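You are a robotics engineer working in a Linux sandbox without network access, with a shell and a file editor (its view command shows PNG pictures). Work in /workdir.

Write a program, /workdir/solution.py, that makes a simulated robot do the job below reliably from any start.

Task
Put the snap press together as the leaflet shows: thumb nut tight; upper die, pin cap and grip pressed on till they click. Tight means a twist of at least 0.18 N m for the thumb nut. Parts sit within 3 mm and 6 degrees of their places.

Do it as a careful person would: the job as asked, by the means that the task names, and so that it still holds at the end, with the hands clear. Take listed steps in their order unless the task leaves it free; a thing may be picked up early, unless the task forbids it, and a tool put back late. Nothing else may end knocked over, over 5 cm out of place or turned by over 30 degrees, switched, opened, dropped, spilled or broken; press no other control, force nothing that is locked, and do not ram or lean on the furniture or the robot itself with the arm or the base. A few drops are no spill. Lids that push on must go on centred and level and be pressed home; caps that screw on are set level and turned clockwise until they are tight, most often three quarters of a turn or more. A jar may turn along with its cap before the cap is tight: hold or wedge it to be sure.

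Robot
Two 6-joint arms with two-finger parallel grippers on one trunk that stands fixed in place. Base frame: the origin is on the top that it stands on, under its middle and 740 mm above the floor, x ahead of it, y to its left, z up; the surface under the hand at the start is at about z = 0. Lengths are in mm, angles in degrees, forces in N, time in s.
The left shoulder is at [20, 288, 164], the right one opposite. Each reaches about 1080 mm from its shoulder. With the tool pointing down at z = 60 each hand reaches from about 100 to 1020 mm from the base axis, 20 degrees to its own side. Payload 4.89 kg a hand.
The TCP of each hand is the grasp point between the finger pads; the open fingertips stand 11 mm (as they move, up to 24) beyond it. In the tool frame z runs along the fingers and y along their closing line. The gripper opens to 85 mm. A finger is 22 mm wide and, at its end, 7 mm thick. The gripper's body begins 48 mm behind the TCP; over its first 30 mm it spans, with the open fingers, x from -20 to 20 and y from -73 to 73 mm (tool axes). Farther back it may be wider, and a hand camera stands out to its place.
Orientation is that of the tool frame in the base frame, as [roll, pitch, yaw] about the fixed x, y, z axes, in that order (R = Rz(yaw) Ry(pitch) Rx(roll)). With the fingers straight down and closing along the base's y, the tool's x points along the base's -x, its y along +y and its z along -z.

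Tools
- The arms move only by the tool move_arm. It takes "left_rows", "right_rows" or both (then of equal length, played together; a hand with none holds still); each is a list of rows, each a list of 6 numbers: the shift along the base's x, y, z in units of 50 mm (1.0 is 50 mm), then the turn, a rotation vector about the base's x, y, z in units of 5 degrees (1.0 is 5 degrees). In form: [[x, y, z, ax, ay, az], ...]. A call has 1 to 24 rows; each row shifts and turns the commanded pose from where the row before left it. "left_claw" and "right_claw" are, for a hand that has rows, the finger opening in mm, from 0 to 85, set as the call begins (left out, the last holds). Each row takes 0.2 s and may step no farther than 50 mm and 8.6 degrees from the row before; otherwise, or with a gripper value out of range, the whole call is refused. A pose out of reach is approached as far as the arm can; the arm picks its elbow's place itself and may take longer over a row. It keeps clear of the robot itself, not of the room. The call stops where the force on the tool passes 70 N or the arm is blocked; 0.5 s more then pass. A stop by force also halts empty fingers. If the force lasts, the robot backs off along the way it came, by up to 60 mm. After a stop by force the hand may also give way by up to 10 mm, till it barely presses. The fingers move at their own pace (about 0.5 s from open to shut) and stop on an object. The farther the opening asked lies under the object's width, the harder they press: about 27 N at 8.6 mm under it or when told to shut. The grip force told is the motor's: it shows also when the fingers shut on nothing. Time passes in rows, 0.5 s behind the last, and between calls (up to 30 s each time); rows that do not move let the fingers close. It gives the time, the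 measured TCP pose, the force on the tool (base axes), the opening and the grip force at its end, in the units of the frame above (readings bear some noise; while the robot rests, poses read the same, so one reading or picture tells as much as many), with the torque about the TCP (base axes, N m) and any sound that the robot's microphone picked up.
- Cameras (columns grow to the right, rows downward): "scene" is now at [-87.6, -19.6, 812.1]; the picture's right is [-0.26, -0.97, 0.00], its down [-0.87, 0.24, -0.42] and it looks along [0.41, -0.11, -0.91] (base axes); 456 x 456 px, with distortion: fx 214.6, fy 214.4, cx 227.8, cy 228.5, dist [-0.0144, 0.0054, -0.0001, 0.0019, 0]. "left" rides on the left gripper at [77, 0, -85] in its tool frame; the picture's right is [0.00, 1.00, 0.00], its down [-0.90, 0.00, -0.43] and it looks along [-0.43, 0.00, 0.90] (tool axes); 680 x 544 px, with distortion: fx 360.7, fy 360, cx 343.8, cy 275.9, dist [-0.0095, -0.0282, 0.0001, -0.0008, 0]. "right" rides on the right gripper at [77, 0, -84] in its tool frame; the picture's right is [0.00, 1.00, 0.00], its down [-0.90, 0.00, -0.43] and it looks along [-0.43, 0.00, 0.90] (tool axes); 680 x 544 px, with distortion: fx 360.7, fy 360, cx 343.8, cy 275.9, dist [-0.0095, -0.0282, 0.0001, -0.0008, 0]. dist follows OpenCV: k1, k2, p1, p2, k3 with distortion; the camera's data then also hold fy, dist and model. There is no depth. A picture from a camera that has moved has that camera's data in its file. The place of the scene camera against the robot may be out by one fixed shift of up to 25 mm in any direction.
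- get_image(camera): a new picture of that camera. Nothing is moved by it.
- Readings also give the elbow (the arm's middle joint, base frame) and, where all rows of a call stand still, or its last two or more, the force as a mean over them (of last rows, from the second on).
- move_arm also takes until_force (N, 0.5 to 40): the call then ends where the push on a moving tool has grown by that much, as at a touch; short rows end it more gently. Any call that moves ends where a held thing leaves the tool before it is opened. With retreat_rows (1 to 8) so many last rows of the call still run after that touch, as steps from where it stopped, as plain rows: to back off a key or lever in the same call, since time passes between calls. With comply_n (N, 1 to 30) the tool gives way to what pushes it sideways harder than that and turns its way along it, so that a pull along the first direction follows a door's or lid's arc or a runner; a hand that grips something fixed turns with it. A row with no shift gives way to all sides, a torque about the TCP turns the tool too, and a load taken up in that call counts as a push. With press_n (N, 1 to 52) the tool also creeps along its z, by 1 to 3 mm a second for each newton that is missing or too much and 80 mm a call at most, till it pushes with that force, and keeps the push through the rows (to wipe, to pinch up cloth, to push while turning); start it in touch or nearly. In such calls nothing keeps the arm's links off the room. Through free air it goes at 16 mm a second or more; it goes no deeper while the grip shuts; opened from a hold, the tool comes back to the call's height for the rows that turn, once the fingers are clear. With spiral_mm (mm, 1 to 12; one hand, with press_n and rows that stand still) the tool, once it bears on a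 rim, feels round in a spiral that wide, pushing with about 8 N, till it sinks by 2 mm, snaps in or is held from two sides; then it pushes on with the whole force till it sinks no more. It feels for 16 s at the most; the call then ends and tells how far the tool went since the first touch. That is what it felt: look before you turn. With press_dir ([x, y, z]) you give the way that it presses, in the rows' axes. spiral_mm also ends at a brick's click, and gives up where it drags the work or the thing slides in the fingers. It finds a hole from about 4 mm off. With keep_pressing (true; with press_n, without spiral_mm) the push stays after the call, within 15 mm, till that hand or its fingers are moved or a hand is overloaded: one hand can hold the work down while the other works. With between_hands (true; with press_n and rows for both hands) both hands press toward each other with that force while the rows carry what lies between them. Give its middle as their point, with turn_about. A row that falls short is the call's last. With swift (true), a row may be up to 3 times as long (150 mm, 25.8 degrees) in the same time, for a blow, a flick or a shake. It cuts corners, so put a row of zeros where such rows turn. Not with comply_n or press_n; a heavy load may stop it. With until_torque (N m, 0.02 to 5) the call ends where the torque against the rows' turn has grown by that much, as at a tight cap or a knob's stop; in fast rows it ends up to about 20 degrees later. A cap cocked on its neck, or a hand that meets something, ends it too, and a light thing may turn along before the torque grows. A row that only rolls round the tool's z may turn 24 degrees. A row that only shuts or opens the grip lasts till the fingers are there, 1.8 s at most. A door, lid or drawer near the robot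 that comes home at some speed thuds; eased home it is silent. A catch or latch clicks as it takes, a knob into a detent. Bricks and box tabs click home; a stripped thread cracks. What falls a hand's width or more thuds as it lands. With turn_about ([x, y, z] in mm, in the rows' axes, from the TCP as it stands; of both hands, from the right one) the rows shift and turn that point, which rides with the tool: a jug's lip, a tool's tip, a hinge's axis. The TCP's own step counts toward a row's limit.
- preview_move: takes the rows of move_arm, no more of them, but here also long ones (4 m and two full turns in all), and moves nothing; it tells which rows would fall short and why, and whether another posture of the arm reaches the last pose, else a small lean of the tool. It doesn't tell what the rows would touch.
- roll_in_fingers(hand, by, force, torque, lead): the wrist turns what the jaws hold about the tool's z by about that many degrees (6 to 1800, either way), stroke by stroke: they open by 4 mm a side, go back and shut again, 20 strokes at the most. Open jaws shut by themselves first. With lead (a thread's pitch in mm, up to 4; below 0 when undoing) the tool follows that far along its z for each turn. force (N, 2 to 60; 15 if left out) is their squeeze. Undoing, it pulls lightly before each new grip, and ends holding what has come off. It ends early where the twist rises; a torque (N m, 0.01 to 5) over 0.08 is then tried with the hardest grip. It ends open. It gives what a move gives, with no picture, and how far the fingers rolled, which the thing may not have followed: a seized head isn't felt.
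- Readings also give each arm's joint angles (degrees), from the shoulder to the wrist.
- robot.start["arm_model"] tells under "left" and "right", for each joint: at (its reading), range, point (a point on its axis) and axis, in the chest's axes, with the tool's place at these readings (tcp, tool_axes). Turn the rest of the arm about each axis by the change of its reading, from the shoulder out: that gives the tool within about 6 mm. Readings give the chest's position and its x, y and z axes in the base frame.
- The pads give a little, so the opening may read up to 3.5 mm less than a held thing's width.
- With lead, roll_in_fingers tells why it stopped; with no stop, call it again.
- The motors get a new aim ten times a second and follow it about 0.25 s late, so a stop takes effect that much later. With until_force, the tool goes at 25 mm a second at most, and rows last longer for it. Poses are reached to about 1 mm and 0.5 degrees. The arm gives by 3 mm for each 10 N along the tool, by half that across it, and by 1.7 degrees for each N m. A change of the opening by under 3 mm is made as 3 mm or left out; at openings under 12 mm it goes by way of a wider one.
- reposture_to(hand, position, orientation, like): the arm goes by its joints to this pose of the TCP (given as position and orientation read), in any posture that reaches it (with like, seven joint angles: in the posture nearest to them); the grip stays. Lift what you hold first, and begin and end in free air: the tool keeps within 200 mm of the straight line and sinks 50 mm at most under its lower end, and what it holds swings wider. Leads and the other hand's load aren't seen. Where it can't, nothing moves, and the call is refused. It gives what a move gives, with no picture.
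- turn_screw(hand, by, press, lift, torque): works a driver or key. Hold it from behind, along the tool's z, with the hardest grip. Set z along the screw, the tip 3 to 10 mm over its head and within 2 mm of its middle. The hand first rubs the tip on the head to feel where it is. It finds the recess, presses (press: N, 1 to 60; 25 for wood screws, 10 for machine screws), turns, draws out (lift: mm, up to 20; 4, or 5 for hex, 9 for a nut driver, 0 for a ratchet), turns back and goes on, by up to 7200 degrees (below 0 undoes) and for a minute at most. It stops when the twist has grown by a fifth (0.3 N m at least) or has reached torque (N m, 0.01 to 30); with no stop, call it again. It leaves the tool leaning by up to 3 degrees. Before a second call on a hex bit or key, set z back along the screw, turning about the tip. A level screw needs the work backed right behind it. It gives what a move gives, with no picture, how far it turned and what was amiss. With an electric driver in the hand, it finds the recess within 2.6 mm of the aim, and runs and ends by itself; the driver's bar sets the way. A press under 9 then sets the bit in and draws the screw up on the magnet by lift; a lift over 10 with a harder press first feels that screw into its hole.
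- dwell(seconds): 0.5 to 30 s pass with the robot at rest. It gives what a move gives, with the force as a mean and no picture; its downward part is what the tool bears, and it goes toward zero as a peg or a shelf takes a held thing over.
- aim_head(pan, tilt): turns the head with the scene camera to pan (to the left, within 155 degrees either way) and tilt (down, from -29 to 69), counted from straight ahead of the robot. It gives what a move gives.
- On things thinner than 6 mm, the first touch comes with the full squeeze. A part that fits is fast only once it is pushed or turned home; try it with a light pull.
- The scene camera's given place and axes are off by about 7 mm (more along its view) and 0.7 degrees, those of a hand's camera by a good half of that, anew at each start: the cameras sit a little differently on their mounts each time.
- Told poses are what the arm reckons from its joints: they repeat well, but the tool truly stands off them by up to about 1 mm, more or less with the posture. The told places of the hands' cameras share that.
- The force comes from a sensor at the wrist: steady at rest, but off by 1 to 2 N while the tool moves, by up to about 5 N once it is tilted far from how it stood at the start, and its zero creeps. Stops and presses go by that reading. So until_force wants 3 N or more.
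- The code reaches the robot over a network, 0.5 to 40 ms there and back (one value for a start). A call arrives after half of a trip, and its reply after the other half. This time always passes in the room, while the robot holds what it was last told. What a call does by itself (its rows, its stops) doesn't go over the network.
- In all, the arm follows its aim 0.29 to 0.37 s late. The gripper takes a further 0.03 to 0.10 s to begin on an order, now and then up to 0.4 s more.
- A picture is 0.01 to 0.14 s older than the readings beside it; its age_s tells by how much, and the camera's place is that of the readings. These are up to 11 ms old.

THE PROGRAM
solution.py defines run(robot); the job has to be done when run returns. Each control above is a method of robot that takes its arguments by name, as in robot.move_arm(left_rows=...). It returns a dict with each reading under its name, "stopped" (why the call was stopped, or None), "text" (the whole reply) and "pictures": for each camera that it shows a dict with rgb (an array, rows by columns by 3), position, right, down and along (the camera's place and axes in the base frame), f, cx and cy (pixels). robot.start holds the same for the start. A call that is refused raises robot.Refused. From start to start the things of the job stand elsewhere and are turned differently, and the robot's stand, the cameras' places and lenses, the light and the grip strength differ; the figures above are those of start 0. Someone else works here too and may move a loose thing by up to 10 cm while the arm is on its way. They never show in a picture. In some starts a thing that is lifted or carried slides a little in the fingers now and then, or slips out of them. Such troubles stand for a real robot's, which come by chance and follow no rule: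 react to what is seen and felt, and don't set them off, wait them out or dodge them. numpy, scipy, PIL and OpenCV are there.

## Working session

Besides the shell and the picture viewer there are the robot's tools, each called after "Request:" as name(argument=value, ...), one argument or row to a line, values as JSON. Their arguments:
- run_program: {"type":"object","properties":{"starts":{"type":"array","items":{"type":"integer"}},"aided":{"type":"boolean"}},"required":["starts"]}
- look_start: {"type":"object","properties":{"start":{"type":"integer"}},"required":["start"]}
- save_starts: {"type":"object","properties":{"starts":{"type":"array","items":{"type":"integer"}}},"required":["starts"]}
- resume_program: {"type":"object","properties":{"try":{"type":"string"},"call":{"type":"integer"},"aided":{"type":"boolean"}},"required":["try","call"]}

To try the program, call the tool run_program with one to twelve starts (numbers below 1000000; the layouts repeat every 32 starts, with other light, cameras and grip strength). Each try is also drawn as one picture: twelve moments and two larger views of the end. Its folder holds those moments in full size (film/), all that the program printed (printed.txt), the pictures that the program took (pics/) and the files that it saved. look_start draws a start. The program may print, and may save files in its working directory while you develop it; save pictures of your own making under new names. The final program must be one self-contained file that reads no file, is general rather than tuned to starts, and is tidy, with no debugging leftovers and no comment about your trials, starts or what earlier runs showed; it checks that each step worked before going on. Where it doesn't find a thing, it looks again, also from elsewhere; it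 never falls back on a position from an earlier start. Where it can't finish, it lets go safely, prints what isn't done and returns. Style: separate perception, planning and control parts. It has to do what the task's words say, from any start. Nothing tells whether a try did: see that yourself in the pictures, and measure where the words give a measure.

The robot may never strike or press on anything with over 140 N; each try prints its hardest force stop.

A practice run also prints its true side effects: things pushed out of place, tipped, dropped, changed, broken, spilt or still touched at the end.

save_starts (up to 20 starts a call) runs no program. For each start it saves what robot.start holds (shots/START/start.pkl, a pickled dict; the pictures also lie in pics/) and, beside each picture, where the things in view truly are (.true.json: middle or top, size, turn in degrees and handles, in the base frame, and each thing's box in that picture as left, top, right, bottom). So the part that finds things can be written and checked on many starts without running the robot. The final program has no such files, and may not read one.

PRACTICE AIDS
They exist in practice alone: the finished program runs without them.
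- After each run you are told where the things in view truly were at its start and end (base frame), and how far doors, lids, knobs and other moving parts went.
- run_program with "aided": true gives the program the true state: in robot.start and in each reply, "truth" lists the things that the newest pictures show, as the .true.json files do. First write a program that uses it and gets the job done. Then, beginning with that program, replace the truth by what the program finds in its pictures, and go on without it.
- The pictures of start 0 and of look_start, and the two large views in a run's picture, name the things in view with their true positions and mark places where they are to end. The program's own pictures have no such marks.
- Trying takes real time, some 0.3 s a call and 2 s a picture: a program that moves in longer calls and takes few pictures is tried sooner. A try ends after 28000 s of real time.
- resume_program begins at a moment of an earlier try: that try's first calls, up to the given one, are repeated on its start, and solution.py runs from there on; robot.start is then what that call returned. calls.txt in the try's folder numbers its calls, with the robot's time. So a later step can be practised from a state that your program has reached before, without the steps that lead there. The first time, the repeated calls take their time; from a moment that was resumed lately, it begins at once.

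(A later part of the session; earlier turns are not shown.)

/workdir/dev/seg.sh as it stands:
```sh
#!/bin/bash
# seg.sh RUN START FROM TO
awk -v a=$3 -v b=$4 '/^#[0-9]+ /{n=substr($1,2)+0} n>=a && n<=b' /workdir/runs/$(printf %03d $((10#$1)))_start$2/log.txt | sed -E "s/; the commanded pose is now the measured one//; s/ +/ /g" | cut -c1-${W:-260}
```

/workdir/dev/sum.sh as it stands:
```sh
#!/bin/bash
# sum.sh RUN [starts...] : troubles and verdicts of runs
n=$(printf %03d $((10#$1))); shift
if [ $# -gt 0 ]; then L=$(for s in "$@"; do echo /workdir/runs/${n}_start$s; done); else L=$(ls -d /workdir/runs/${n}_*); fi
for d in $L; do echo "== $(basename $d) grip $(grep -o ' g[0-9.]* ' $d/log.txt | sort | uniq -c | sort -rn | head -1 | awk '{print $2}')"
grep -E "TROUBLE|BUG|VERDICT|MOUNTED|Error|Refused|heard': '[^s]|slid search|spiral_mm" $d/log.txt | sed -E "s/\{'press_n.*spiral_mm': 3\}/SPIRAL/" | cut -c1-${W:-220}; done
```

```bash
cd /workdir; W=300 dev/sum.sh 49 | grep -v "slid search"
```

```text
== 049_start250 grip g23.3
#80 t127 TROUBLE edge guide : the part has slipped out of the fingers @ ['step', 'mount', 'line_up', 'travel', 'goes', 'crosses', 'follow', 'play', 'drive'] l:[500.  455.1 399.8] h45 t0 camdn o85.2 F[ 0.  -0.1  0.1] r:[ 421.3 -395.6  255.8] h19 t12 camdn o0.0 F[ 0.6  0.4 -0.7]
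#114 t185 TROUBLE edge guide : there is no way to take the edge guide @ ['step', 'mount', 'fetch', 'next_move', 'next_move', 'next_move'] l:[312.3 108.9 298.4] h-75 t20 camdn o85.2 F[0.4 0.8 0.3] r:[ 435.6 -271.8   97.3] h-105 t40 camup o85.2 F[-1.6 -0.6 -0.1]
#136 t227 TROUBLE edge guide : there is no way to take the edge guide @ ['step', 'mount', 'fetch', 'next_move', 'next_move', 'next_move', 'next_move'] l:[312.4 109.1 299.8] h-75 t20 camdn o85.2 F[0.2 0.2 0.1] r:[ 397.1 -388.1  138. ] h60 t25 camdn o85.2 F[-0.2  1.7 -1. ]
#196 t347 TROUBLE edge guide : there is no way to take the edge guide @ ['step', 'mount', 'fetch', 'next_move', 'next_move', 'next_move', 'next_move'] l:[312.7 109.1 298.7] h-75 t20 camdn o85.2 F[0.8 0.5 0.1] r:[ 436.6 -271.8   98.1] h-105 t40 camup o85.2 F[-1.2 -0.3  0.8]
#210 t387 TROUBLE edge guide : there is no way to take the edge guide @ ['step', 'mount', 'fetch', 'next_move', 'next_move', 'next_move', 'next_move'] l:[312.7 108.9 298.7] h-75 t20 camdn o85.2 F[ 0.3  0.4 -0.3] r:[ 396.9 -388.1  139.1] h60 t25 camdn o85.2 F[-0.2  1.4 -0.5]
#224 t427 TROUBLE edge guide : there is no way to take the edge guide @ ['step', 'mount', 'fetch', 'next_move', 'next_move', 'next_move', 'next_move'] l:[311.2 109.5 299.5] h-75 t20 camdn o85.2 F[0.7 0.7 0. ] r:[ 436.3 -271.3   97.6] h-105 t40 camup o85.2 F[-1.5 -1.3  0.5]
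#284 t548 TROUBLE edge guide : there is no way to take the edge guide @ ['step', 'mount', 'fetch', 'next_move', 'next_move', 'next_move', 'next_move'] l:[313.2 108.9 299.8] h-74 t20 camdn o85.2 F[ 0.6  0.7 -0.2] r:[ 436.2 -271.9   98.2] h-105 t40 camup o85.2 F[-1.7 -1.1  0.3]
#298 t589 TROUBLE edge guide : there is no way to take the edge guide @ ['step', 'mount', 'fetch', 'next_move', 'next_move', 'next_move', 'next_move'] l:[311.7 109.4 298.7] h-76 t20 camdn o85.2 F[0.3 0.7 0.2] r:[ 397.4 -387.4  138.9] h59 t25 camdn o85.2 F[ 0.   1.3 -1.2]
#312 t630 TROUBLE edge guide : there is no way to take the edge guide @ ['step', 'mount', 'fetch', 'next_move', 'next_move', 'next_move', 'next_move'] l:[311.8 108.6 298.6] h-75 t20 camdn o85.2 F[0.6 1.2 0.6] r:[ 435.3 -271.6   98. ] h-105 t40 camup o85.2 F[-1.8 -1.3 -0.5]
#318 t668 MOUNTED 0
#319 t668 VERDICT press [330.0, 30.0, 98.0] -90.0 {'guide': 407.6, 'b nut': 367.6, 'r die': 256.5, 'shing': 290.5, 'pring': 242.4, 'ram': 340.4, 'lever': 281.0, 't pin': 285.3, 'n cap': 448.5, ' grip': 357.2}
== 049_start251 grip g28.9
#123 t183 TROUBLE thumb nut : the thumb nut has been moved @ ['step', 'mount', 'fetch', 'pick'] l:[258.2 242.8  68.3] h150 t20 camup o38.8 F[ 0.3  0.8 -1.6] r:[274.7 -27.4  96.3] h1 t30 camdn o12.0 F[ 0.1  0.3 -0.1]
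#972 t1400 MOUNTED 11
#973 t1400 VERDICT press [329.0, -21.0, 98.0] -90.0 {'guide': 1.0, 'b nut': 0.3, 'r die': 0.0, 'shing': 0.4, 'pring': 1.0, 'ram': 0.0, 'lever': 1.1, 't pin': 0.5, 'n cap': 0.5, ' grip': 2.2}
== 049_start256 grip g31.0
#77 t141 TROUBLE edge guide : the edge guide didn't come with the fingers @ ['step', 'mount', 'fetch', 'pick'] l:[499.9 309.3 399.7] h45 t0 camdn o85.1 F[0.1 0.  0. ] r:[ 306.9 -293.4   76.5] h-53 t13 camup o35.9 F[ 0.2  0.2 -0.6]
#175 t304    [move_arm] SPIRAL r:p[ 297.3 -125.6   73.7] F[-1.4 -0.3  0.8] T[ 0.07 -0.04 -0.02] o4.1 g27.1 stop=stopped in row 2 (right hand): it sank and bears again, or is held from two sides; the commanded pose is now the measured one {'the right tool went since the first touch': [2.1, -0.6, -4.2
#177 t311    [move_arm] SPIRAL r:p[ 294.5 -128.2   61.9] F[-0.5 -0.8  1. ] T[0.09 0.03 0.  ] o4.1 g27.7 stop=stopped in row 2 (right hand): it sank and bears again, or is held from two sides; the commanded pose is now the measured one {'the right tool went since the first touch': [-2.5, -2.4, -11.8]
#234 t389    [move_arm] SPIRAL l:p[ 258.1 -114.4   67. ] F[ 0.4 -1.2  2. ] T[ 0.02  0.05 -0.02] o26.6 g30.3 stop=stopped in row 2 (left hand): it sank and bears again, or is held from two sides; the commanded pose is now the measured one {'the left tool went since the first touch': [-0.6, -0.7, -4.8
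#894 t1390 TROUBLE pivot pin : the pivot pin doesn't sit at its place @ ['step', 'mount', '_in', 'inspect'] l:[324.2  -8.8 212.6] h-89 t45 camup o85.1 F[-1.   3.4  2.5] r:[ 324.6 -107.8  264.2] h90 t35 camdn o85.1 F[0.6 0.2 1.2]
#939 t1444 TROUBLE pivot pin : the pivot pin didn't come with the fingers @ ['step', 'mount', 'fetch', 'pick'] l:[273.8 -77.3 233.3] h-26 t36 camdn o27.8 F[0.8 0.9 1.6] r:[ 499.6 -547.8  400.1] h-180 t0 camup o85.1 F[0.2 0.6 0.3]
#1071 t1624 TROUBLE pivot pin : the pivot pin is not to be found @ ['step', 'mount', 'fetch', 'locate'] l:[397.7 -37.7 154.7] h-180 t25 camdn o85.1 F[0.6 0.4 0. ] r:[ 276.9 -518.4  105.9] h-105 t25 camdn o85.1 F[0.2 0.5 0.2]
#1232 t1855 TROUBLE pivot pin : the pivot pin didn't come with the fingers @ ['step', 'mount', 'fetch', 'pick'] l:[261.5 -85.5 199.1] h-83 t6 camdn o27.8 F[0.  0.9 0.8] r:[ 361.2 -146.2  250.4] h140 t20 camdn o85.1 F[0.7 0.1 1.4]
#1348 t2017    [move_arm] SPIRAL r:p[371.1 -80.8 188.8] F[  9.2 -10.6  -0.5] T[-0.25  0.09  0.55] o19.6 g31.1 stop= {'the right tool went since the first touch': [0.0, 4.1, 2.6]}
#1403 t2093 TROUBLE lever grip : the part has slipped out of the fingers @ ['step', 'mount', 'line_up', 'travel', 'goes', 'crosses', 'follow', 'play', 'drive'] l:[333.4 -10.6 213. ] h-75 t45 camup o85.1 F[-1.   3.1  2.6] r:[ 331.8 -362.9  203. ] h-146 t33 camup o0.0 F[ 0.1  0.4 -0.4]
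#1485 t2202 MOUNTED 11
#1486 t2202 VERDICT press [330.0, -118.0, 98.0] -89.0 {'guide': 1.1, 'b nut': 0.4, 'r die': 1.1, 'shing': 0.6, 'pring': 1.1, 'ram': 0.4, 'lever': 0.6, 't pin': 0.7, 'n cap': 1.1, ' grip': 1.4}
== 049_start259 grip g28.8
#175 t240 TROUBLE edge guide : the edge guide is not to be found @ ['step', 'mount', 'fetch', 'locate'] l:[649.1 180.1 111.2] h-75 t55 camup o85.1 F[-0.9 -0.1 -0.2] r:[ 499.5 -400.3  399. ] h63 t0 camdn o85.1 F[-0.6  0.5  0.1]
#317 t442    [move_arm] SPIRAL l:p[257.2  37.2  67.7] F[ 1.9  3.3 10.4] T[ 0.14 -0.02  0.03] o26.4 g29.1 stop= {'the left tool went since the first touch': [-1.1, 2.1, -1.0]}
#750 t1100 TROUBLE upper die : the part has slipped out of the fingers @ ['step', 'mount', 'fetch', 'pick', 'feel', 'line', 'play', 'drive'] l:[297.2 270.   68. ] h136 t34 camup o0.0 F[ 1.6 -1.6  1. ] r:[ 499.7 -399.7  400.6] h45 t0 camdn o85.1 F[-2.2  0.7  0.4]
#860 t1272 TROUBLE press lever : the part has slipped out of the fingers @ ['step', 'mount', 'fetch', 'pick', 'feel', 'line', 'play', 'drive'] l:[427.4  93.7  72.8] h-135 t85 camup o85.1 F[-0.7  0.6  1.7] r:[ 410.7 -220.7   71.3] h-4 t0 camup o0.0 F[-1.7 -0.3  1.1]
#1121 t1603 MOUNTED 11
#1122 t1603 VERDICT press [328.0, 31.0, 98.0] -91.0 {'guide': 0.1, 'b nut': 0.4, 'r die': 1.2, 'shing': 0.6, 'pring': 0.4, 'ram': 1.2, 'lever': 1.5, 't pin': 0.7, 'n cap': 1.0, ' grip': 0.0}
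== 049_start260 grip g36.5
#884 t1296 MOUNTED 11
#885 t1296 VERDICT press [329.0, 30.0, 98.0] -90.0 {'guide': 1.0, 'b nut': 0.3, 'r die': 1.0, 'shing': 1.1, 'pring': 1.0, 'ram': 1.0, 'lever': 1.1, 't pin': 1.1, 'n cap': 1.1, ' grip': 2.0}
== 049_start267 grip g37.7
#76 t133 TROUBLE edge guide : the edge guide didn't come with the fingers @ ['step', 'mount', 'fetch', 'pick'] l:[499.9 353.  400.3] h-27 t0 camdn o85.0 F[ 0.  -0.7  0.1] r:[ 376.  -290.1   81.7] h-137 t0 camup o36.0 F[0.3 0.3 0.4]
#438 t704 TROUBLE guide bushing : the part has slipped out of the fingers @ ['step', 'mount', 'fetch', 'pick', 'feel', 'line', 'play', 'drive'] l:[258.8 279.2  86.2] h-37 t0 camdn o0.0 F[-0.1 -0.8  0.2] r:[ 257.2 -145.7  206. ] h15 t30 camdn o85.0 F[ 0.3  0.5 -0.1]
#979 t1426 MOUNTED 11
#980 t1426 VERDICT press [329.0, -71.0, 98.0] -90.0 {'guide': 0.0, 'b nut': 0.3, 'r die': 0.0, 'shing': 0.4, 'pring': 1.0, 'ram': 0.0, 'lever': 1.8, 't pin': 0.5, 'n cap': 0.5, ' grip': 2.0}
== 049_start274 grip g30.8
#827 t1230 MOUNTED 11
#828 t1230 VERDICT press [328.0, 30.0, 98.0] -90.0 {'guide': 0.0, 'b nut': 0.3, 'r die': 1.4, 'shing': 1.1, 'pring': 1.0, 'ram': 1.4, 'lever': 1.5, 't pin': 1.1, 'n cap': 1.1, ' grip': 2.0}
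== 049_start281 grip g39.6
#158 t232 TROUBLE thumb nut : there is no room to turn the thumb nut @ ['step', 'tighten'] l:[245.6  10.8 120.8] h60 t20 camup o36.7 F[-0.3  0.4 -0.4] r:[ 304.4 -122.9   95.9] h105 t75 camup o85.0 F[-5.7  0.6  4.5]
#194 t266 TROUBLE thumb nut : there is no room to turn the thumb nut @ ['step', 'tighten'] l:[257.7  37.6 135.4] h-31 t25 camdn o84.6 F[-1.2  0.7  0.4] r:[ 304.4 -123.    95.9] h105 t75 camup o85.0 F[-5.7  0.7  4.7]
#215 t287 TROUBLE thumb nut : there is no room to turn the thumb nut @ ['step', 'tighten'] l:[244.3  44.9 134.1] h149 t10 camdn o84.6 F[0.5 0.5 0.4] r:[ 304.4 -123.    95.9] h105 t75 camup o85.0 F[-5.3  0.6  4.9]
#291 t393 TROUBLE thumb nut : there is no room to turn the thumb nut @ ['step', 'tighten'] l:[219.1 -39.1  67. ] h60 t55 camup o84.6 F[-1.3  0.4  0.4] r:[362.6   1.5 250.7] h140 t20 camdn o85.0 F[-0.9 -0.9  0.7]
#308 t412 TROUBLE thumb nut : there is no room to turn the thumb nut @ ['step', 'tighten'] l:[291.  152.2 112. ] h-105 t55 camup o84.6 F[-2.1  1.7  1.7] r:[362.6   1.5 250.7] h140 t20 camdn o85.0 F[-0.6 -0.9  0.4]
#325 t433 TROUBLE thumb nut : there is no room to turn the thumb nut @ ['step', 'tighten'] l:[292.9 152.4 110.9] h-105 t55 camup o84.6 F[-1.6  1.3  2. ] r:[362.6   1.5 250.7] h140 t20 camdn o85.0 F[-0.5 -0.4  0.7]
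#396 t534 TROUBLE thumb nut : there is no room to turn the thumb nut @ ['step', 'tighten'] l:[292.7 151.5 113.2] h-105 t55 camup o84.6 F[-1.7  1.5  1.8] r:[362.6   1.8 251.4] h140 t20 camdn o85.0 F[-0.2  0.2  1.3]
#424 t570 TROUBLE thumb nut : there is no room to turn the thumb nut @ ['step', 'tighten'] l:[293.3 152.2 110.9] h-105 t55 camup o84.6 F[-2.   1.5  2. ] r:[362.6   1.8 251.4] h140 t20 camdn o85.0 F[-0.2  0.4  1.1]
#441 t591 TROUBLE thumb nut : there is no room to turn the thumb nut @ ['step', 'tighten'] l:[292.7 152.7 111.1] h-105 t55 camup o84.6 F[-1.8  1.6  2. ] r:[362.6   1.8 251.4] h140 t20 camdn o85.0 F[-0.5  0.2  1.4]
#447 t602 MOUNTED 1
#448 t602 VERDICT press [330.0, 30.0, 98.0] -90.0 {'guide': 0.0, 'b nut': 5.7, 'r die': 250.3, 'shing': 413.2, 'pring': 224.1, 'ram': 338.2, 'lever': 281.0, 't pin': 285.3, 'n cap': 463.0, ' grip': 324.2}
== 049_start286 grip g23.7
#865 t1292 MOUNTED 11
#866 t1292 VERDICT press [329.0, 30.0, 98.0] -90.0 {'guide': 1.0, 'b nut': 0.3, 'r die': 1.0, 'shing': 0.4, 'pring': 0.0, 'ram': 1.0, 'lever': 1.8, 't pin': 1.1, 'n cap': 0.5, ' grip': 2.0}
== 049_start287 grip g36.0
#831 t1285 MOUNTED 11
#832 t1285 VERDICT press [329.0, 30.0, 98.0] -90.0 {'guide': 1.0, 'b nut': 1.0, 'r die': 1.0, 'shing': 1.1, 'pring': 1.0, 'ram': 1.0, 'lever': 1.5, 't pin': 0.5, 'n cap': 0.5, ' grip': 1.0}
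```

```bash
cd /workdir; W=330 dev/seg.sh 49 281 0 200
```

```text
#10 t8 search 0.54 press c[325.55 38.18 106.65] ax[-0. 0. 1.] err[-4.45 8.18 8.65] tilt 0 3s
#54 t52 calib True 0.55 press c[330.54 40.3 106.65] ax[-0. -0. 1.] err[ 0.54 10.3 8.65] tilt 0 [-1.78 4.93 8.82 0.09 0.02 0.1 ] [ 3.84 0.97 5.19 -0.04 -0.06 -0.3 ]
#54 t52 search 0.65 leaflet c[ 561.8 -247.53 131.41] ax[ 0. -0. 1.] err[-23.2 -1.53 -1.59] tilt 0 5s
#54 t52 search 0.70 small board c[331.35 274.39 14.85] ax[-0. 0. 1.] err[ 1.35 -0.61 -0.15] tilt 0 8s
#54 t52 search 0.60 lever board c[ 341.01 -245.88 14.85] ax[-0. -0. 1.] err[ 1.01 -0.88 -0.15] tilt 0 11s
#54 t52 search 0.75 edge guide c[ 341.58 -251.11 19.79] ax[-0.02 0. 1. ] err[ 1.58 -1.11 -9.21] tilt 0 18s
#54 t52 search 0.69 lever grip c[ 276.61 -348.96 18.8 ] ax[0.75 0.66 0.06] err[ 1.61 -0.96 -0.2 ] tilt 87 13s
#54 t52 search 0.67 guide bushing c[228.66 380.94 18.84] ax[ 0. -0. 1.] err[ 1.66 -1.06 -0.16] tilt 0 9s
#54 t52 search 0.75 thumb nut c[330.04 398.89 7.36] ax[-0. -0. 1.] err[ 2.04 -1.11 -0.64] tilt 0 9s
#54 t52 search 0.67 pin cap c[ 352.74 -370.12 6.48] ax[ 0. -0. 1.] err[ 1.74 -1.12 -0.52] tilt 0 9s
#54 t52 search 0.63 return spring c[345.76 173.75 12.93] ax[0.03 0.01 1. ] err[ 0.76 -0.25 -0.07] tilt 0 6s
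#54 t52 == state survey
#62 t89 search 0.73 edge guide c[ 340.15 -251.03 19.98] ax[-0.01 0.01 1. ] err[ 0.15 -1.03 -9.02] tilt 0 7s
#62 t89 plan right w4 to seat tip r4.9 h21.7 pick h89 t30 camdn fringe 0 30 7s
#70 t111 follow 0.68 d[-0.06 0.52 0.31] edge guide c[ 340.09 -250.51 20.29] ax[-0.02 0. 1. ] err[ 0.09 -0.51 -8.71] tilt 0
#73 t114 follow 0.65 d[0.06 0.16 0.05] edge guide c[ 340.15 -250.35 20.34] ax[-0. -0. 1.] err[ 0.15 -0.35 -8.66] tilt 0
#76 t118 picked edge guide opening 3.9 cpu 1s
#76 t118 == state picked edge guide
#92 t145 press [0.53, 0.66, 0.67] [331.5 29.52 0.38 -0.03 0.02 -0.13] [330.0, 30.0, 98.0]
#92 t145 slid search 0s [-1.84 -0.54 0.31 0.29 0.32 -0.34] [84, 158, 108] 0.72
#92 t145 gauge 0.71 h-0 t30 camdn views 3 d[-1.72 -0.67 0.4 ] r[ 0.2 0.34 -0.31] slack [0. 0. 0.] [-0.16 -1.72 -0.57] [ 0.36 -0.58 -1.32] edge guide c[326.92 32.87 73.28] ax[0.01 0.01 1. ] err[ 0.92 -1.13 -7.72] tilt 0 | host [ 0. 0. -0.]
#94 t151 [move_arm] {'until_force': 6} r:p[295.4 21.6 63.3] F[-1. -1.1 2. ] T[0.08 0.13 0.07] o3.9 g36.0 stop=stopped in row 17 (right hand): ASKED 
#94 t151 slide left 0.40 F[-1. -1.1 2. ] off [ 0.04 -0.32 0.4 -0.03 0. 0.02]
#101 t157 inspect [0.77, 0.6] off [-0.2 -0.33 0.38] edge guide c[326. 34.07 33.32] ax[0.01 0. 1. ] err[ 1. -0.93 -7.68] tilt 0
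#101 t157 DONE edge guide
#101 t157 == state edge guide done
#112 t168 search 0.80 thumb nut c[330.14 399.84 7.54] ax[ 0. -0. 1.] err[ 2.14 -0.16 -0.46] tilt 0 2s
#112 t168 plan left w28 to seat tip r1.2 h4.9 pick h180 t20 camup fringe 0 30 8s
#117 t184 follow 0.74 d[-0.1 -0.72 0.22] thumb nut c[330.04 399.12 7.77] ax[-0. 0. 1.] err[ 2.04 -0.88 -0.23] tilt 0
#121 t189 follow 0.51 d[-0.13 0.03 0.14] thumb nut c[329.91 399.15 7.91] ax[-0. 0. 1.] err[ 1.91 -0.85 -0.09] tilt 0
#124 t193 picked thumb nut opening 28.1 cpu 1s
#124 t193 == state picked thumb nut
#147 t219 press [0.61, 0.68, 0.54] [329.83 28.85 -0.4 -0.03 0.01 -0. ] [330.0, 30.0, 98.0]
#147 t219 slid search 0s [ 0.74 -0.01 0.9 0.02 0.31 0. ] [64, 38, 29] 0.58
#147 t219 gauge 0.58 h59 t21 camup views 3 d[0.78 0.14 0.73] r[-0.06 0.22 0.01] slack [0. 0. 0.] [-0.76 -1.21 0.76] [-1.59 -0.13 0.27] thumb nut c[262.64 34.91 61.03] ax[-0.01 -0. 1. ] err[-0.36 -1.09 0.03] tilt 2 | host [ 0. 0. -0.]
#151 t226 [move_arm] {'until_force': 6} l:p[255.8 27.4 68.9] F[0.2 0. 0.6] T[ 0. -0.02 0.03] o27.7 g39.6 stop=stopped in row 7 (left hand): ASKED 
#151 t226 slide left 0.83 F[0.2 0. 0.6] off [0.15 0.26 0.83 0.04 0.03 0.03]
#158 t232 inspect [0.6, 0.71] off [0.56 0.21 0.12] thumb nut c[260.36 34.31 47.86] ax[-0. 0.01 1. ] err[ 0.36 -0.69 -0.14] tilt 0
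#158 t232 TROUBLE thumb nut : there is no room to turn the thumb nut @ ['step', 'tighten'] l:[245.6 10.8 120.8] h60 t20 camup o36.7 F[-0.3 0.4 -0.4] r:[ 304.4 -122.9 95.9] h105 t75 camup o85.0 F[-5.7 0.6 4.5]
#158 t232 == state trouble
#165 t240 press [0.68] [330.95 28.72 0.07 0.01 0. -0.13] [330.0, 30.0, 98.0]
#177 t253 search 0.54 thumb nut c[260.95 35.3 50.05] ax[-0. -0. 1.] err[0.95 0.3 2.05] tilt 0 1s
#194 t266 search 0.57 thumb nut c[260.77 35.34 50.36] ax[-0. -0. 1.] err[0.77 0.34 2.36] tilt 0 1s
#194 t266 TROUBLE thumb nut : there is no room to turn the thumb nut @ ['step', 'tighten'] l:[257.7 37.6 135.4] h-31 t25 camdn o84.6 F[-1.2 0.7 0.4] r:[ 304.4 -123. 95.9] h105 t75 camup o85.0 F[-5.7 0.7 4.7]
#194 t266 == state trouble
```

```bash
cd /workdir; cat src/d_planning.py
```

```text
# =============================================================================
# Planning
# =============================================================================

TRAVEL_GAP = 14.0
FREE_GAP = 22.0
LEAST_GAP, AMPLE_GAP = 1.2, 3.0
LIFT = 32.0
PICK_PLAY, RELEASE_PLAY = 11, 8
JOINT_LEVERS = np.array([800, 900, 700, 400, 320, 130]) * math.pi / 180
EASY_JOINTS = np.array([20, 0, 100, 100, 90, 0])
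LIMP = 12.0
BETWEEN_FINGERS = np.array([(0, y, z, 10) for y in (-24, 0, 24) for z in (-25, -5, 14)], float)
DICE = np.random.default_rng(0)


def arm_solids(side, pose, opening):
    """An arm with its hand as an obstacle for the other one."""
    links = arm_chain(side, arm_joints(side, pose, LIMP))[1]
    rods = [Rod(a - unit(b - a) * radius * 0.8, b + unit(b - a) * radius * 0.8, radius).solid for a, b, radius in links]
    return Solids.union(rods).moved(SAME, -12) + hand_model(round(opening)).solids.moved(pose, -3)


def pad_balls(opening):
    """The faces of the finger pads."""
    tip = fingertip(opening)
    return np.vstack([Box((-11, 11), (y, y), (tip - 37.5, tip), grid=4.5).balls for y in (-opening / 2, opening / 2)])


@functools.lru_cache(maxsize=None)
def hand_balls(opening, play=0):
    """The skin of the hand, with a margin that grows with the distance from the fingertips.

    With play, it takes in the fingers both at the opening and so much wider.
    """
    balls = np.vstack([hand_model(opening + play).balls, pad_balls(opening) if play else Shape.balls])
    balls[:, 3] += np.clip(-balls[:, 2] / 20, 0, 4)
    return balls


class Space:
    """The room that one arm has among a set of obstacles."""

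    def __init__(self, side, obstacles, opening, play=0, load=Shape.balls):
        """load holds the balls, in the tool frame, of a part that is carried."""
        self.side, self.obstacles = side, obstacles
        self.balls = np.vstack([hand_balls(round(opening), play), load])

    def hand_gap(self, pose, cap=30.0):
        return self.obstacles.clearance(placed(pose, self.balls), cap)

    def arm_gap(self, joints, cap=30.0):
        """The gap of the links; it also shrinks as the arm folds up so far that the robot would refuse."""
        pose, links = arm_chain(self.side, joints)
        chains = [rod_balls(*link) for link in links]
        gap = self.obstacles.clearance(np.vstack(chains[1:] + [chains[0][3:]]), cap)
        hand = placed(pose, np.array([(0, 0, -120, 45), (0, 0, -60, 70), (0, 0, 0, 50), (80, 0, -100, 28)]))
        for moving, fixed, least in ((hand, chains[0], 25), (np.vstack(chains[4:]), chains[0], 14),
                                     (hand, chains[2], 8)):
            apart = np.linalg.norm(moving[:, None, :3] - fixed[None, :, :3], axis=2) - moving[:, 3:] - fixed[:, 3]
            gap = min(gap, TRAVEL_GAP + 3 * (apart.min() - least))
        return gap

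    def gap(self, joints, cap=30.0):
        return min(self.hand_gap(arm_chain(self.side, joints)[0], cap), self.arm_gap(joints, cap))

    def admits_arm(self, pose):
        joints = arm_joints(self.side, pose)
        return joints is not None and self.arm_gap(joints, TRAVEL_GAP + 1) > TRAVEL_GAP

    def admits(self, pose):
        """Whether the tool at this pose is in reach and in free air."""
        return self.admits_arm(pose) and self.hand_gap(pose) > TRAVEL_GAP

    def eased(self, pose):
        """This space, with all that the hand seems to be sunk into at a pose shrunk till it hardly is."""
        balls, space = placed(pose, self.balls), copy.copy(self)
        gaps = (self.obstacles.distances(balls[:, :3]) - balls[:, 3]).min(1)
        space.obstacles = self.obstacles.moved(SAME, np.maximum(-2 - gaps, 0))
        return space

    def way_out(self, pose, is_open=lambda end: True, wanted=FREE_GAP):
        """The pose in free air to which the roomiest straight and open way leads from this one, or None."""
        gap = self.hand_gap(pose)
        if gap >= wanted:
            return pose
        back = -pose[:3, 2]
        level = unit(back * (1, 1, 0))
        best, least_cost = None, math.inf
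        for way in map(unit, (back, UP, back + UP, level, level + back, (0, -1, 0), (0, 1, 0), (-1, 0, 0), (1, 0, 0),
                              (0, -2, 1))):
            cost = 0.0
            for gone in range(5, 160, 5):
                there = shift(*gone * way) @ pose
                room = self.hand_gap(there)
                cost += 1 / max(room, 0.5) ** 2
                if room < np.clip(gap, -2, 2) - 0.5 - (FREE_GAP - wanted) / 7 or cost >= 0.9 * least_cost:
                    break
                if room >= wanted:
                    if self.admits_arm(there) and is_open(there):
                        best, least_cost = there, cost
                    break
        return self.way_out(pose, is_open, wanted - 7) if best is None and wanted > TRAVEL_GAP else best

    def _is_free(self, a, b):
        """Whether a straight move of the joints keeps its distance, as far as its ends allow."""
        length, gap_a, gap_b = np.linalg.norm((b - a) * JOINT_LEVERS) + 1e-6, self.gap(a), self.gap(b)
        gone = 0.0
        while gone < length:
            need = min(TRAVEL_GAP, gap_a - 1 + 0.05 * gone, gap_b - 1 + 0.05 * (length - gone))
            gap = self.gap(a + (b - a) * gone / length, 70)
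            if gap < need:
                return False
            gone += max(5.0, gap - need / 2)
        return True

    def _leads_on(self, a, b):
        """Whether the arm can go straight on to a posture that is in free air, or at least roomier."""
        return self.gap(b) > min(TRAVEL_GAP + 2, self.gap(a) + 1) and self._is_free(a, b)

    def _stand_offs(self, joints):
        """Paths that lead from a posture by lifting or drawing back the tool."""
        pose = arm_chain(self.side, joints)[0]
        postures = (arm_joints(self.side, shift(0, 0, up) @ pose @ shift(0, 0, -back), 4) for up, back in
                    ((50, 0), (0, 50), (60, 50), (0, 110), (130, 0), (120, 80), (220, 0), (220, 60)))
        return [[joints]] + [[joints, posture] for posture in postures
                             if posture is not None and self._leads_on(joints, posture)]

    def _joined(self, heads, tails):
        """Grows two sets of paths at random till they meet; gives the whole path, or None."""
        def nearest(paths, posture):
            return min(paths, key=lambda path: np.linalg.norm((path[-1] - posture) * JOINT_LEVERS))

        for _ in range(700):
            own, others = sorted((heads, tails), key=lambda paths: len(paths) * DICE.random())
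            a, b = (paths[DICE.integers(len(paths))][-1] for paths in (own, others))
            aim = np.clip(a + (b - a) * DICE.random() ** 2 + DICE.normal(0, 160, 6) / JOINT_LEVERS, *JOINT_RANGE.T)
            path = nearest(own, aim)
            via = path[-1] + (aim - path[-1]) * DICE.choice((0.15, 0.4, 1))
            if self._leads_on(path[-1], via):
                own.append(path + [via])
                if self._is_free(via, nearest(others, via)[-1]):
                    return nearest(heads, via) + nearest(tails, via)[::-1]
        return None

    def _shortened(self, path):
        if len(path) < 2:
            return path
        skip = next(k for k in range(len(path) - 1, 0, -1) if k == 1 or self._is_free(path[0], path[k]))
        return path[:1] + self._shortened(path[skip:])

    def routes(self, start, goal):
        """Yields a few lists of postures that lead clear of everything from one tool pose to another."""
        first, last = arm_joints(self.side, start, LIMP), arm_joints(self.side, goal, 4)
        if first is None or last is None or self.gap(last) < AMPLE_GAP:
            return
        if self._is_free(first, last):
            yield [first, last]
        heads, tails = self._stand_offs(first), self._stand_offs(last)
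        pairs = sorted(itertools.product(heads, tails),
                       key=lambda pair: np.abs(np.diff(pair[0] + pair[1][::-1], axis=0)).max(1).sum())
        yield from itertools.islice((head + tail[::-1] for head, tail in pairs if self._is_free(head[-1], tail[-1])), 2)
        if path := self._joined(heads, tails):
            yield self._shortened(path)


def strain(side, pose):
    """How far from an easy posture the arm is at a tool pose; infinite if it is out of reach."""
    joints = arm_joints(side, pose)
    if joints is None:
        return math.inf
    spare = np.abs(JOINT_RANGE - joints[:, None]).min()
    return float((((joints - EASY_JOINTS) / (150, 150, 150, 130, 80, 250)) ** 2).sum() + ramp(spare, 20, 0))


def viewpoint(target, distance, heading, tilt, roll=180):
    """The tool pose from which the hand's camera sees a target well clear of the fingers."""
    return (shift(*target) @ leaning(heading, tilt, roll) @ shift(0, 0, -distance)
            @ turn(0, 15, 0) @ shift(*-CAMERA_PLACE))


def viewpoints(side, start, thing, blockers, eyes, distances, tilts):
    """Tool poses for a look at a thing, the best first.

    A good one shows much of it, from another side than the eyes that have seen
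    it already, and is near the pose at which the tool starts.
    """
    now = arm_joints(side, start, LIMP)
    rated = []
    for distance, tilt, heading, roll in itertools.product(distances, tilts, range(0, 360, 15), (180, 0)):
        pose = viewpoint(thing.centre, distance, heading, tilt, roll)
        joints = arm_joints(side, pose)
        if joints is None:
            continue
        eye = carry(pose, CAMERA_PLACE)
        points = carry(thing.pose, thing.model.outline(carry(inverse(thing.pose), eye))[:, :3])
        shown = 1 - blockers.in_line(thing.centre, eye, thing.model.radius).hide(points, eye).mean()
        novelty = min([math.sin(math.radians(angle_between(eye - thing.centre, other - thing.centre)))
                       for other in eyes], default=1)
        worth = shown * min(novelty, 0.9) * distances[0] / distance
        rated.append((worth - 0.0012 * np.abs(joints - now).max() - 0.03 * strain(side, pose), pose))
    return [pose for _, pose in by_score(rated, len(rated))]


def grasps_on(model, handle):
    """The ways to take a part by one handle, as (quality, tool pose in the handle's frame)."""
    tip, hand = fingertip(handle.width), hand_model(round(handle.width + 4))
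    first, last = handle.span
    line = np.outer(np.arange(first + 0.25, last, 0.5), UP)
    skin, centre = placed(inverse(handle.frame), model.balls), carry(inverse(handle.frame), model.centre)
    heights = spread(first - 3, last + 6, max(min(2.5, model.radius / 8), (last - first) / 6))
    slants, found = [slant for slant in range(0, 151, 5) if slant % 10 == 0 or abs(slant - handle.slant) == 5], {}
    for slant, height, depth in itertools.product(slants, heights, (-3.5, -2, 0, 1.5, 3, 5.5, 8, 11, 15)):
        grasp = shift(0, 0, height) @ leaning(0, slant) @ shift(0, 0, depth + handle.depth - tip)
        across, _, along = carry(inverse(grasp), line).T
        insets = np.minimum(10 - np.abs(across), tip - 1 - handle.depth - along)
        on_pad = (insets > 0) & (along > tip - 30 + handle.depth)
        length = 0.5 * on_pad.sum()
        if (length >= 4 and hand.solids.clearance(placed(inverse(grasp), skin), 1) > 0
                and model.solids.clearance(placed(handle.frame @ grasp @ shift(0, 0, 2), hand.balls), 1) > 0):
            leverage = 0 if model.is_round else abs(line[on_pad, 2].mean() - centre[2])
            flaws = (handle.flaw + abs(slant - handle.slant) / 120 + 0.01 * abs(across[on_pad].mean())
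                     + 0.004 * depth + 0.012 * leverage)
            quality = min(length / min(last - first, 18), 1) + 0.6 * min(insets[on_pad].max() / 7, 1) - flaws
            found[slant, round(grasp[0, 3]), round(grasp[2, 3])] = quality, grasp
    return found.values()


@dataclass(frozen=True, eq=False)
class Grasp:
    """A way to hold a part: poses are the tool's on the part, one for each turn that a round part allows."""
    quality: float
    handle: Handle
    poses: np.ndarray


@functools.lru_cache(maxsize=1)
def grasps(name):
    """The ways to hold a part, the best first."""
    model, found = MODELS[name], []
    for handle in PARTS[name].handles:
        for (quality, hold), roll in itertools.product(grasps_on(model, handle), (SAME, turn(0, 0, 180))):
            poses = handle.frame @ spins(name) @ hold @ roll
            found += [Grasp(quality, handle, alike) for alike in ([poses] if model.is_round else poses[:, None])]
    return sorted(found, key=lambda grasp: -grasp.quality)


@functools.lru_cache(maxsize=None)
def spins(name):
    """The turns about its handle that make no difference to the fingers."""
    return np.array([turn(0, 0, angle) for angle in range(0, 360, 10 if MODELS[name].is_round else 180)])


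def best_stance(space, choices, passes):
    """Of some tool poses, the roomiest and easiest one as (score, index), or None.

    passes are the shifts of that pose through which the tool has to get as well.
    """
    hopeful = np.flatnonzero(choices[:, 2, 3] - TOOL_LENGTH * choices[:, 2, 2] > 60)
    for balls, reach in ((space.balls[space.balls[:, 2] > 15][::2], 40), (space.balls[::9], 200)):
        if not len(hopeful):
            return None
        points = balls[:, :3] @ choices[hopeful, :3, :3].transpose(0, 2, 1) + choices[hopeful, None, :3, 3]
        close = space.obstacles.near(choices[:, :3, 3].mean(0), reach + np.ptp(choices[:, :3, 3], axis=0).max() / 2)
        gaps = close.distances(points.reshape(-1, 3)).min(0, initial=99).reshape(-1, len(balls)) - balls[:, 3]
        hopeful = hopeful[gaps.min(1) >= LEAST_GAP]
    best = None
    for effort, index in sorted((0.15 * strain(space.side, choices[index]), index) for index in hopeful):
        if effort == math.inf or (best is not None and best[0] >= 1 - effort):
            break
        stops = [way @ choices[index] for way in (SAME, *passes)]
        gaps = list(itertools.takewhile(lambda gap: gap >= LEAST_GAP,
                                        (space.hand_gap(stop, AMPLE_GAP) for stop in stops)))
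        if len(gaps) < len(stops):
            continue
        score = 0.5 + 0.25 * (min(gaps) + np.mean(gaps)) / AMPLE_GAP - effort
        if (best is None or score > best[0]) and all(map(space.admits_arm, (stops[0], stops[-1]))):
            score -= 0.15 * (1 - space.arm_gap(arm_joints(space.side, stops[0]), 50) / 50)
            best = max(best or (score, index), (score, index))
    return best


def as_gripped(model, handle, held):
    """The pose of a part in the tool frame, once the pads have squared and centred it."""
    frame = held @ handle.frame
    middle = carry(frame, (0, 0, np.clip(carry(inverse(frame), (0, 0, 17))[2], *handle.span)))
    across = frame[:3, 1] * np.sign(frame[1, 1])
    if model.is_round:
        across = unit(np.array([0, 1, 0]) - frame[1, 2] * frame[:3, 2])
    squared = turn(*unit(cross(across, (0, 1, 0))) * angle_between(across, (0, 1, 0)))
    return shift(middle[0], 0, middle[2]) @ squared @ shift(*-middle) @ held


@dataclass(frozen=True)
class Place:
    """Where a part is to go.

    seat is its pose on the host, and entry leads from there, in the host's
    axes, to where the part is still clear of the host.  helpers tells, for
    each hand that may bring the part, what room the other one needs there.
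    """
    host: Thing
    seat: np.ndarray
    entry: np.ndarray
    helpers: dict = field(default_factory=lambda: {side: Solids() for side in SIDES})

    @property
    def pose(self):
        return self.host.pose @ self.seat

    @property
    def poised(self):
        return self.host.pose @ shift(*self.entry) @ self.seat

    @property
    def way(self):
        """The direction in which the part goes in."""
        return -unit(self.host.pose[:3, :3] @ self.entry)

    def at(self, pose):
        return replace(self, seat=inverse(self.host.pose) @ pose)

    def way_back(self, thing):
        """The shift that frees a part: back along its way in if it has got part of that way, else upward."""
        back = (self.poised - thing.pose)[:3, 3]
        on_way = np.linalg.norm(cross(back, self.way)) < 2.5 and 0 < -back @ self.way < np.linalg.norm(self.entry) + 3
        return self.way * (back @ self.way) if on_way else LIFT * UP


def plan_seat(name, side, handle, held, place, obstacles):
    """Of the turns that a part may have at its place, the best as it is held: (score, place), or None."""
    if side not in place.helpers:
        return None
    seats = place.pose @ (spins(name) if MODELS[name].is_round else SAME[None])
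    way_in = [shift(*share * place.host.pose[:3, :3] @ place.entry) for share in (0.5, 1)]
    space = Space(side, obstacles + place.helpers[side], handle.width, RELEASE_PLAY)
    stance = best_stance(space, seats @ inverse(held), way_in)
    return stance and (stance[0], place.at(seats[stance[1]]))


def takings(name, side, pose, obstacles, fringe=Solids()):
    """A function that gives the best stance for taking a part at this pose with a grasp.

    The fringe is what else lies by the part: the pads should keep away from it, so as not to pinch it too.
    """
    spaces = {handle: Space(side, obstacles, handle.width, PICK_PLAY) for handle in PARTS[name].handles}
    pads = {handle: pad_balls(handle.width + PICK_PLAY) for handle in spaces}

    @functools.cache
    def taking(grasp):
        stance = best_stance(spaces[grasp.handle], pose @ grasp.poses, [shift(0, 0, LIFT)])
        if stance is None:
            return None
        room = fringe.clearance(placed(pose @ grasp.poses[stance[1]], pads[grasp.handle]), 12)
        return stance[0] - 0.12 * (12 - room), stance[1]

    return taking


def settings(name, side, place, obstacles):
    """A function that gives the best stance for setting a part at this place with a grasp."""
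    return functools.cache(lambda grasp: plan_seat(
        name, side, grasp.handle, as_gripped(MODELS[name], grasp.handle, inverse(grasp.poses[0])), place, obstacles))


def best_grasp(name, first, second, is_fit):
    """The grasp that is best for two such functions and passes a last test, or None."""
    best, best_score = None, -math.inf
    for grasp in grasps(name):
        if grasp.quality + 1.75 < best_score:
            break
        if first(grasp) and grasp.quality + first(grasp)[0] + 0.9 > best_score and second(grasp):
            score = grasp.quality + first(grasp)[0] + second(grasp)[0]
            if score > best_score and is_fit(grasp):
                best, best_score = grasp, score
    return best


@dataclass(frozen=True)
class Stopover(Place):
    """A place to lay a part down at; rest is its pose when it has been let go and lies flat."""
    rest: np.ndarray = None


def stopovers(thing, press, boards, obstacles):
    """Yields places on the boards, then on the bench, where there is room to lay a part down."""
    def lying(lean):
        part = thing.at(turn(0, 90, 0) if thing.model.is_round else turn(*lean * thing.model.length_axis))
        return shift(*-part.centre[:2], 1.5 - part.balls[:, 2].min()) @ part.pose

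    areas = [(board, (-70, 70), ys, BOARD_TOP) for board in boards for ys in ((0, 60), (-60, 0))]
    areas += [(press, (-100, 120), (150 * side, 480 * side), 0) for side in (1, -1)]
    areas.sort(key=lambda area: np.linalg.norm(carry(area[0].pose, (0, np.mean(area[2]), 0)) - thing.centre))
    for host, xs, ys, level in sorted(areas, key=lambda area: area[0] is press):
        tall = obstacles.above(level + 2)
        spots = np.array(list(itertools.product(spread(*xs, 10), spread(*ys, 10), [level])))
        room = np.minimum(tall.distances(carry(host.pose, spots)).min(0), thing.model.radius + 40)
        spot = spots[(room - 0.02 * np.linalg.norm(carry(host.pose, spots) - thing.centre, axis=1)).argmax()]
        for yaw in (90, 45, 135, 270, 315, 225, 0, 180):
            frame = shift(*spot) @ turn(0, 0, yaw)
            rest = host.pose @ frame @ lying(0)
            if tall.clearance(thing.at(rest).balls) > 8:
                for lean in (0,) if thing.model.is_round else (0, -LEAN, LEAN, 55):
                    yield Stopover(host, frame @ lying(lean), 8 * UP, rest=rest)


def landed(thing, obstacles):
    """The pose of a thing when it has come straight down on what is under it."""
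    pose = thing.pose
    while (gap := obstacles.clearance(thing.at(pose).balls)) > 5:
        pose = shift(0, 0, -gap) @ pose
    return pose


def rested(thing, obstacles):
    """The pose of a thing when it is set exactly on what it is close above."""
    gap = obstacles.clearance(thing.balls)
    return shift(0, 0, -gap) @ thing.pose if abs(gap) < 2 else thing.pose


def plan_move(thing, fringe, place, spots, obstacles):
    """The side, handle, tool pose on the part and goal for the next move of a part, or None.

    obstacles holds what is in the way of each arm, the better placed one first.
    The goal is the place asked for or, if no grasp serves both for taking and
    for setting the part, one of the spots from which one does.
    """
    name, ground = thing.name, obstacles["left"]
    take = {side: takings(name, side, rested(thing, ground), solids, fringe) for side, solids in obstacles.items()}
    mount = {side: settings(name, side, place, solids) for side, solids in obstacles.items()}

    def move(side, grasp, goal):
        return side, grasp.handle, grasp.poses[take[side](grasp)[1]], goal

    def gets_at(side, grasp):
        space = Space(side, obstacles[side], grasp.handle.width + PICK_PLAY)
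        return space.way_out(thing.pose @ grasp.poses[take[side](grasp)[1]]) is not None

    @functools.cache
    def gets_there(side, grasp):
        held = as_gripped(thing.model, grasp.handle, inverse(grasp.poses[0]))
        space = Space(side, obstacles[side], grasp.handle.width, load=placed(held, thing.model.balls))
        before = space.way_out(mount[side](grasp)[1].poised @ inverse(held))
        return before is not None and space.admits(before)

    def leads_on(spot, side):
        retake = takings(name, side, rested(thing.at(spot.rest), ground), obstacles[side])
        return any(mount[side](grasp) and retake(grasp) and gets_there(side, grasp) for grasp in grasps(name))

    for side in obstacles:
        grasp = best_grasp(name, mount[side], take[side], lambda each: gets_there(side, each) and gets_at(side, each))
        if grasp:
            return move(side, grasp, place)
    for spot, side in itertools.product(spots, obstacles):
        grasp = best_grasp(name, take[side], settings(name, side, spot, obstacles[side]),
                           functools.partial(gets_at, side))
        if grasp and any(leads_on(spot, other) for other in obstacles):
            return move(side, grasp, spot)
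    return None


BRACE_LEAD = 7.0


def braces(side, point, push, obstacles):
    """Yields tool poses just short of where the shut fingertips push on a point, the best first."""
    space, tips = Space(side, obstacles, 0), np.array([(x, y, fingertip(0)) for x in (-8, 8) for y in (-5, 5)])
    rated = []
    for slant, heading, roll in itertools.product((0, 20, 35, 50, 65), range(0, 360, 30), (0, 90, 180, 270)):
        pose = pointing(-push) @ leaning(heading, slant, roll)
        depths = carry(pose, tips) @ push
        foremost = carry(pose, tips[depths > depths.max() - 0.5].mean(0))
        pose = shift(*point - foremost - BRACE_LEAD * push) @ pose
        rated.append((-slant / 150 - 0.15 * strain(side, pose), pose))
    for _, pose in by_score(rated, len(rated)):
        if space.admits_arm(pose) and space.hand_gap(pose) > 4 and space.admits(pose @ shift(0, 0, -25)):
            yield pose


STROKE_STEP = 7


def plan_stroke(side, seat, obstacles):
    """The tool poses of the longest clockwise stroke that a hand can make with the thumb nut."""
    space = Space(side, obstacles, KNURL.width, RELEASE_PLAY)
    best = []
    for slant, roll in itertools.product((25, 35), (0, 180)):
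        hold = shift(0, 0, 9 + slant / 8) @ leaning(0, slant, roll) @ shift(0, 0, 5 - fingertip(KNURL.width))
        poses = [seat @ turn(0, 0, -angle) @ hold for angle in range(-119, 120, STROKE_STEP)]
        for free, stroke in itertools.groupby(poses, lambda pose: space.hand_gap(pose, 4) > 2.5
                                              and space.admits_arm(pose)):
            best = max(best, list(stroke) if free else [], key=len)
    return best
```

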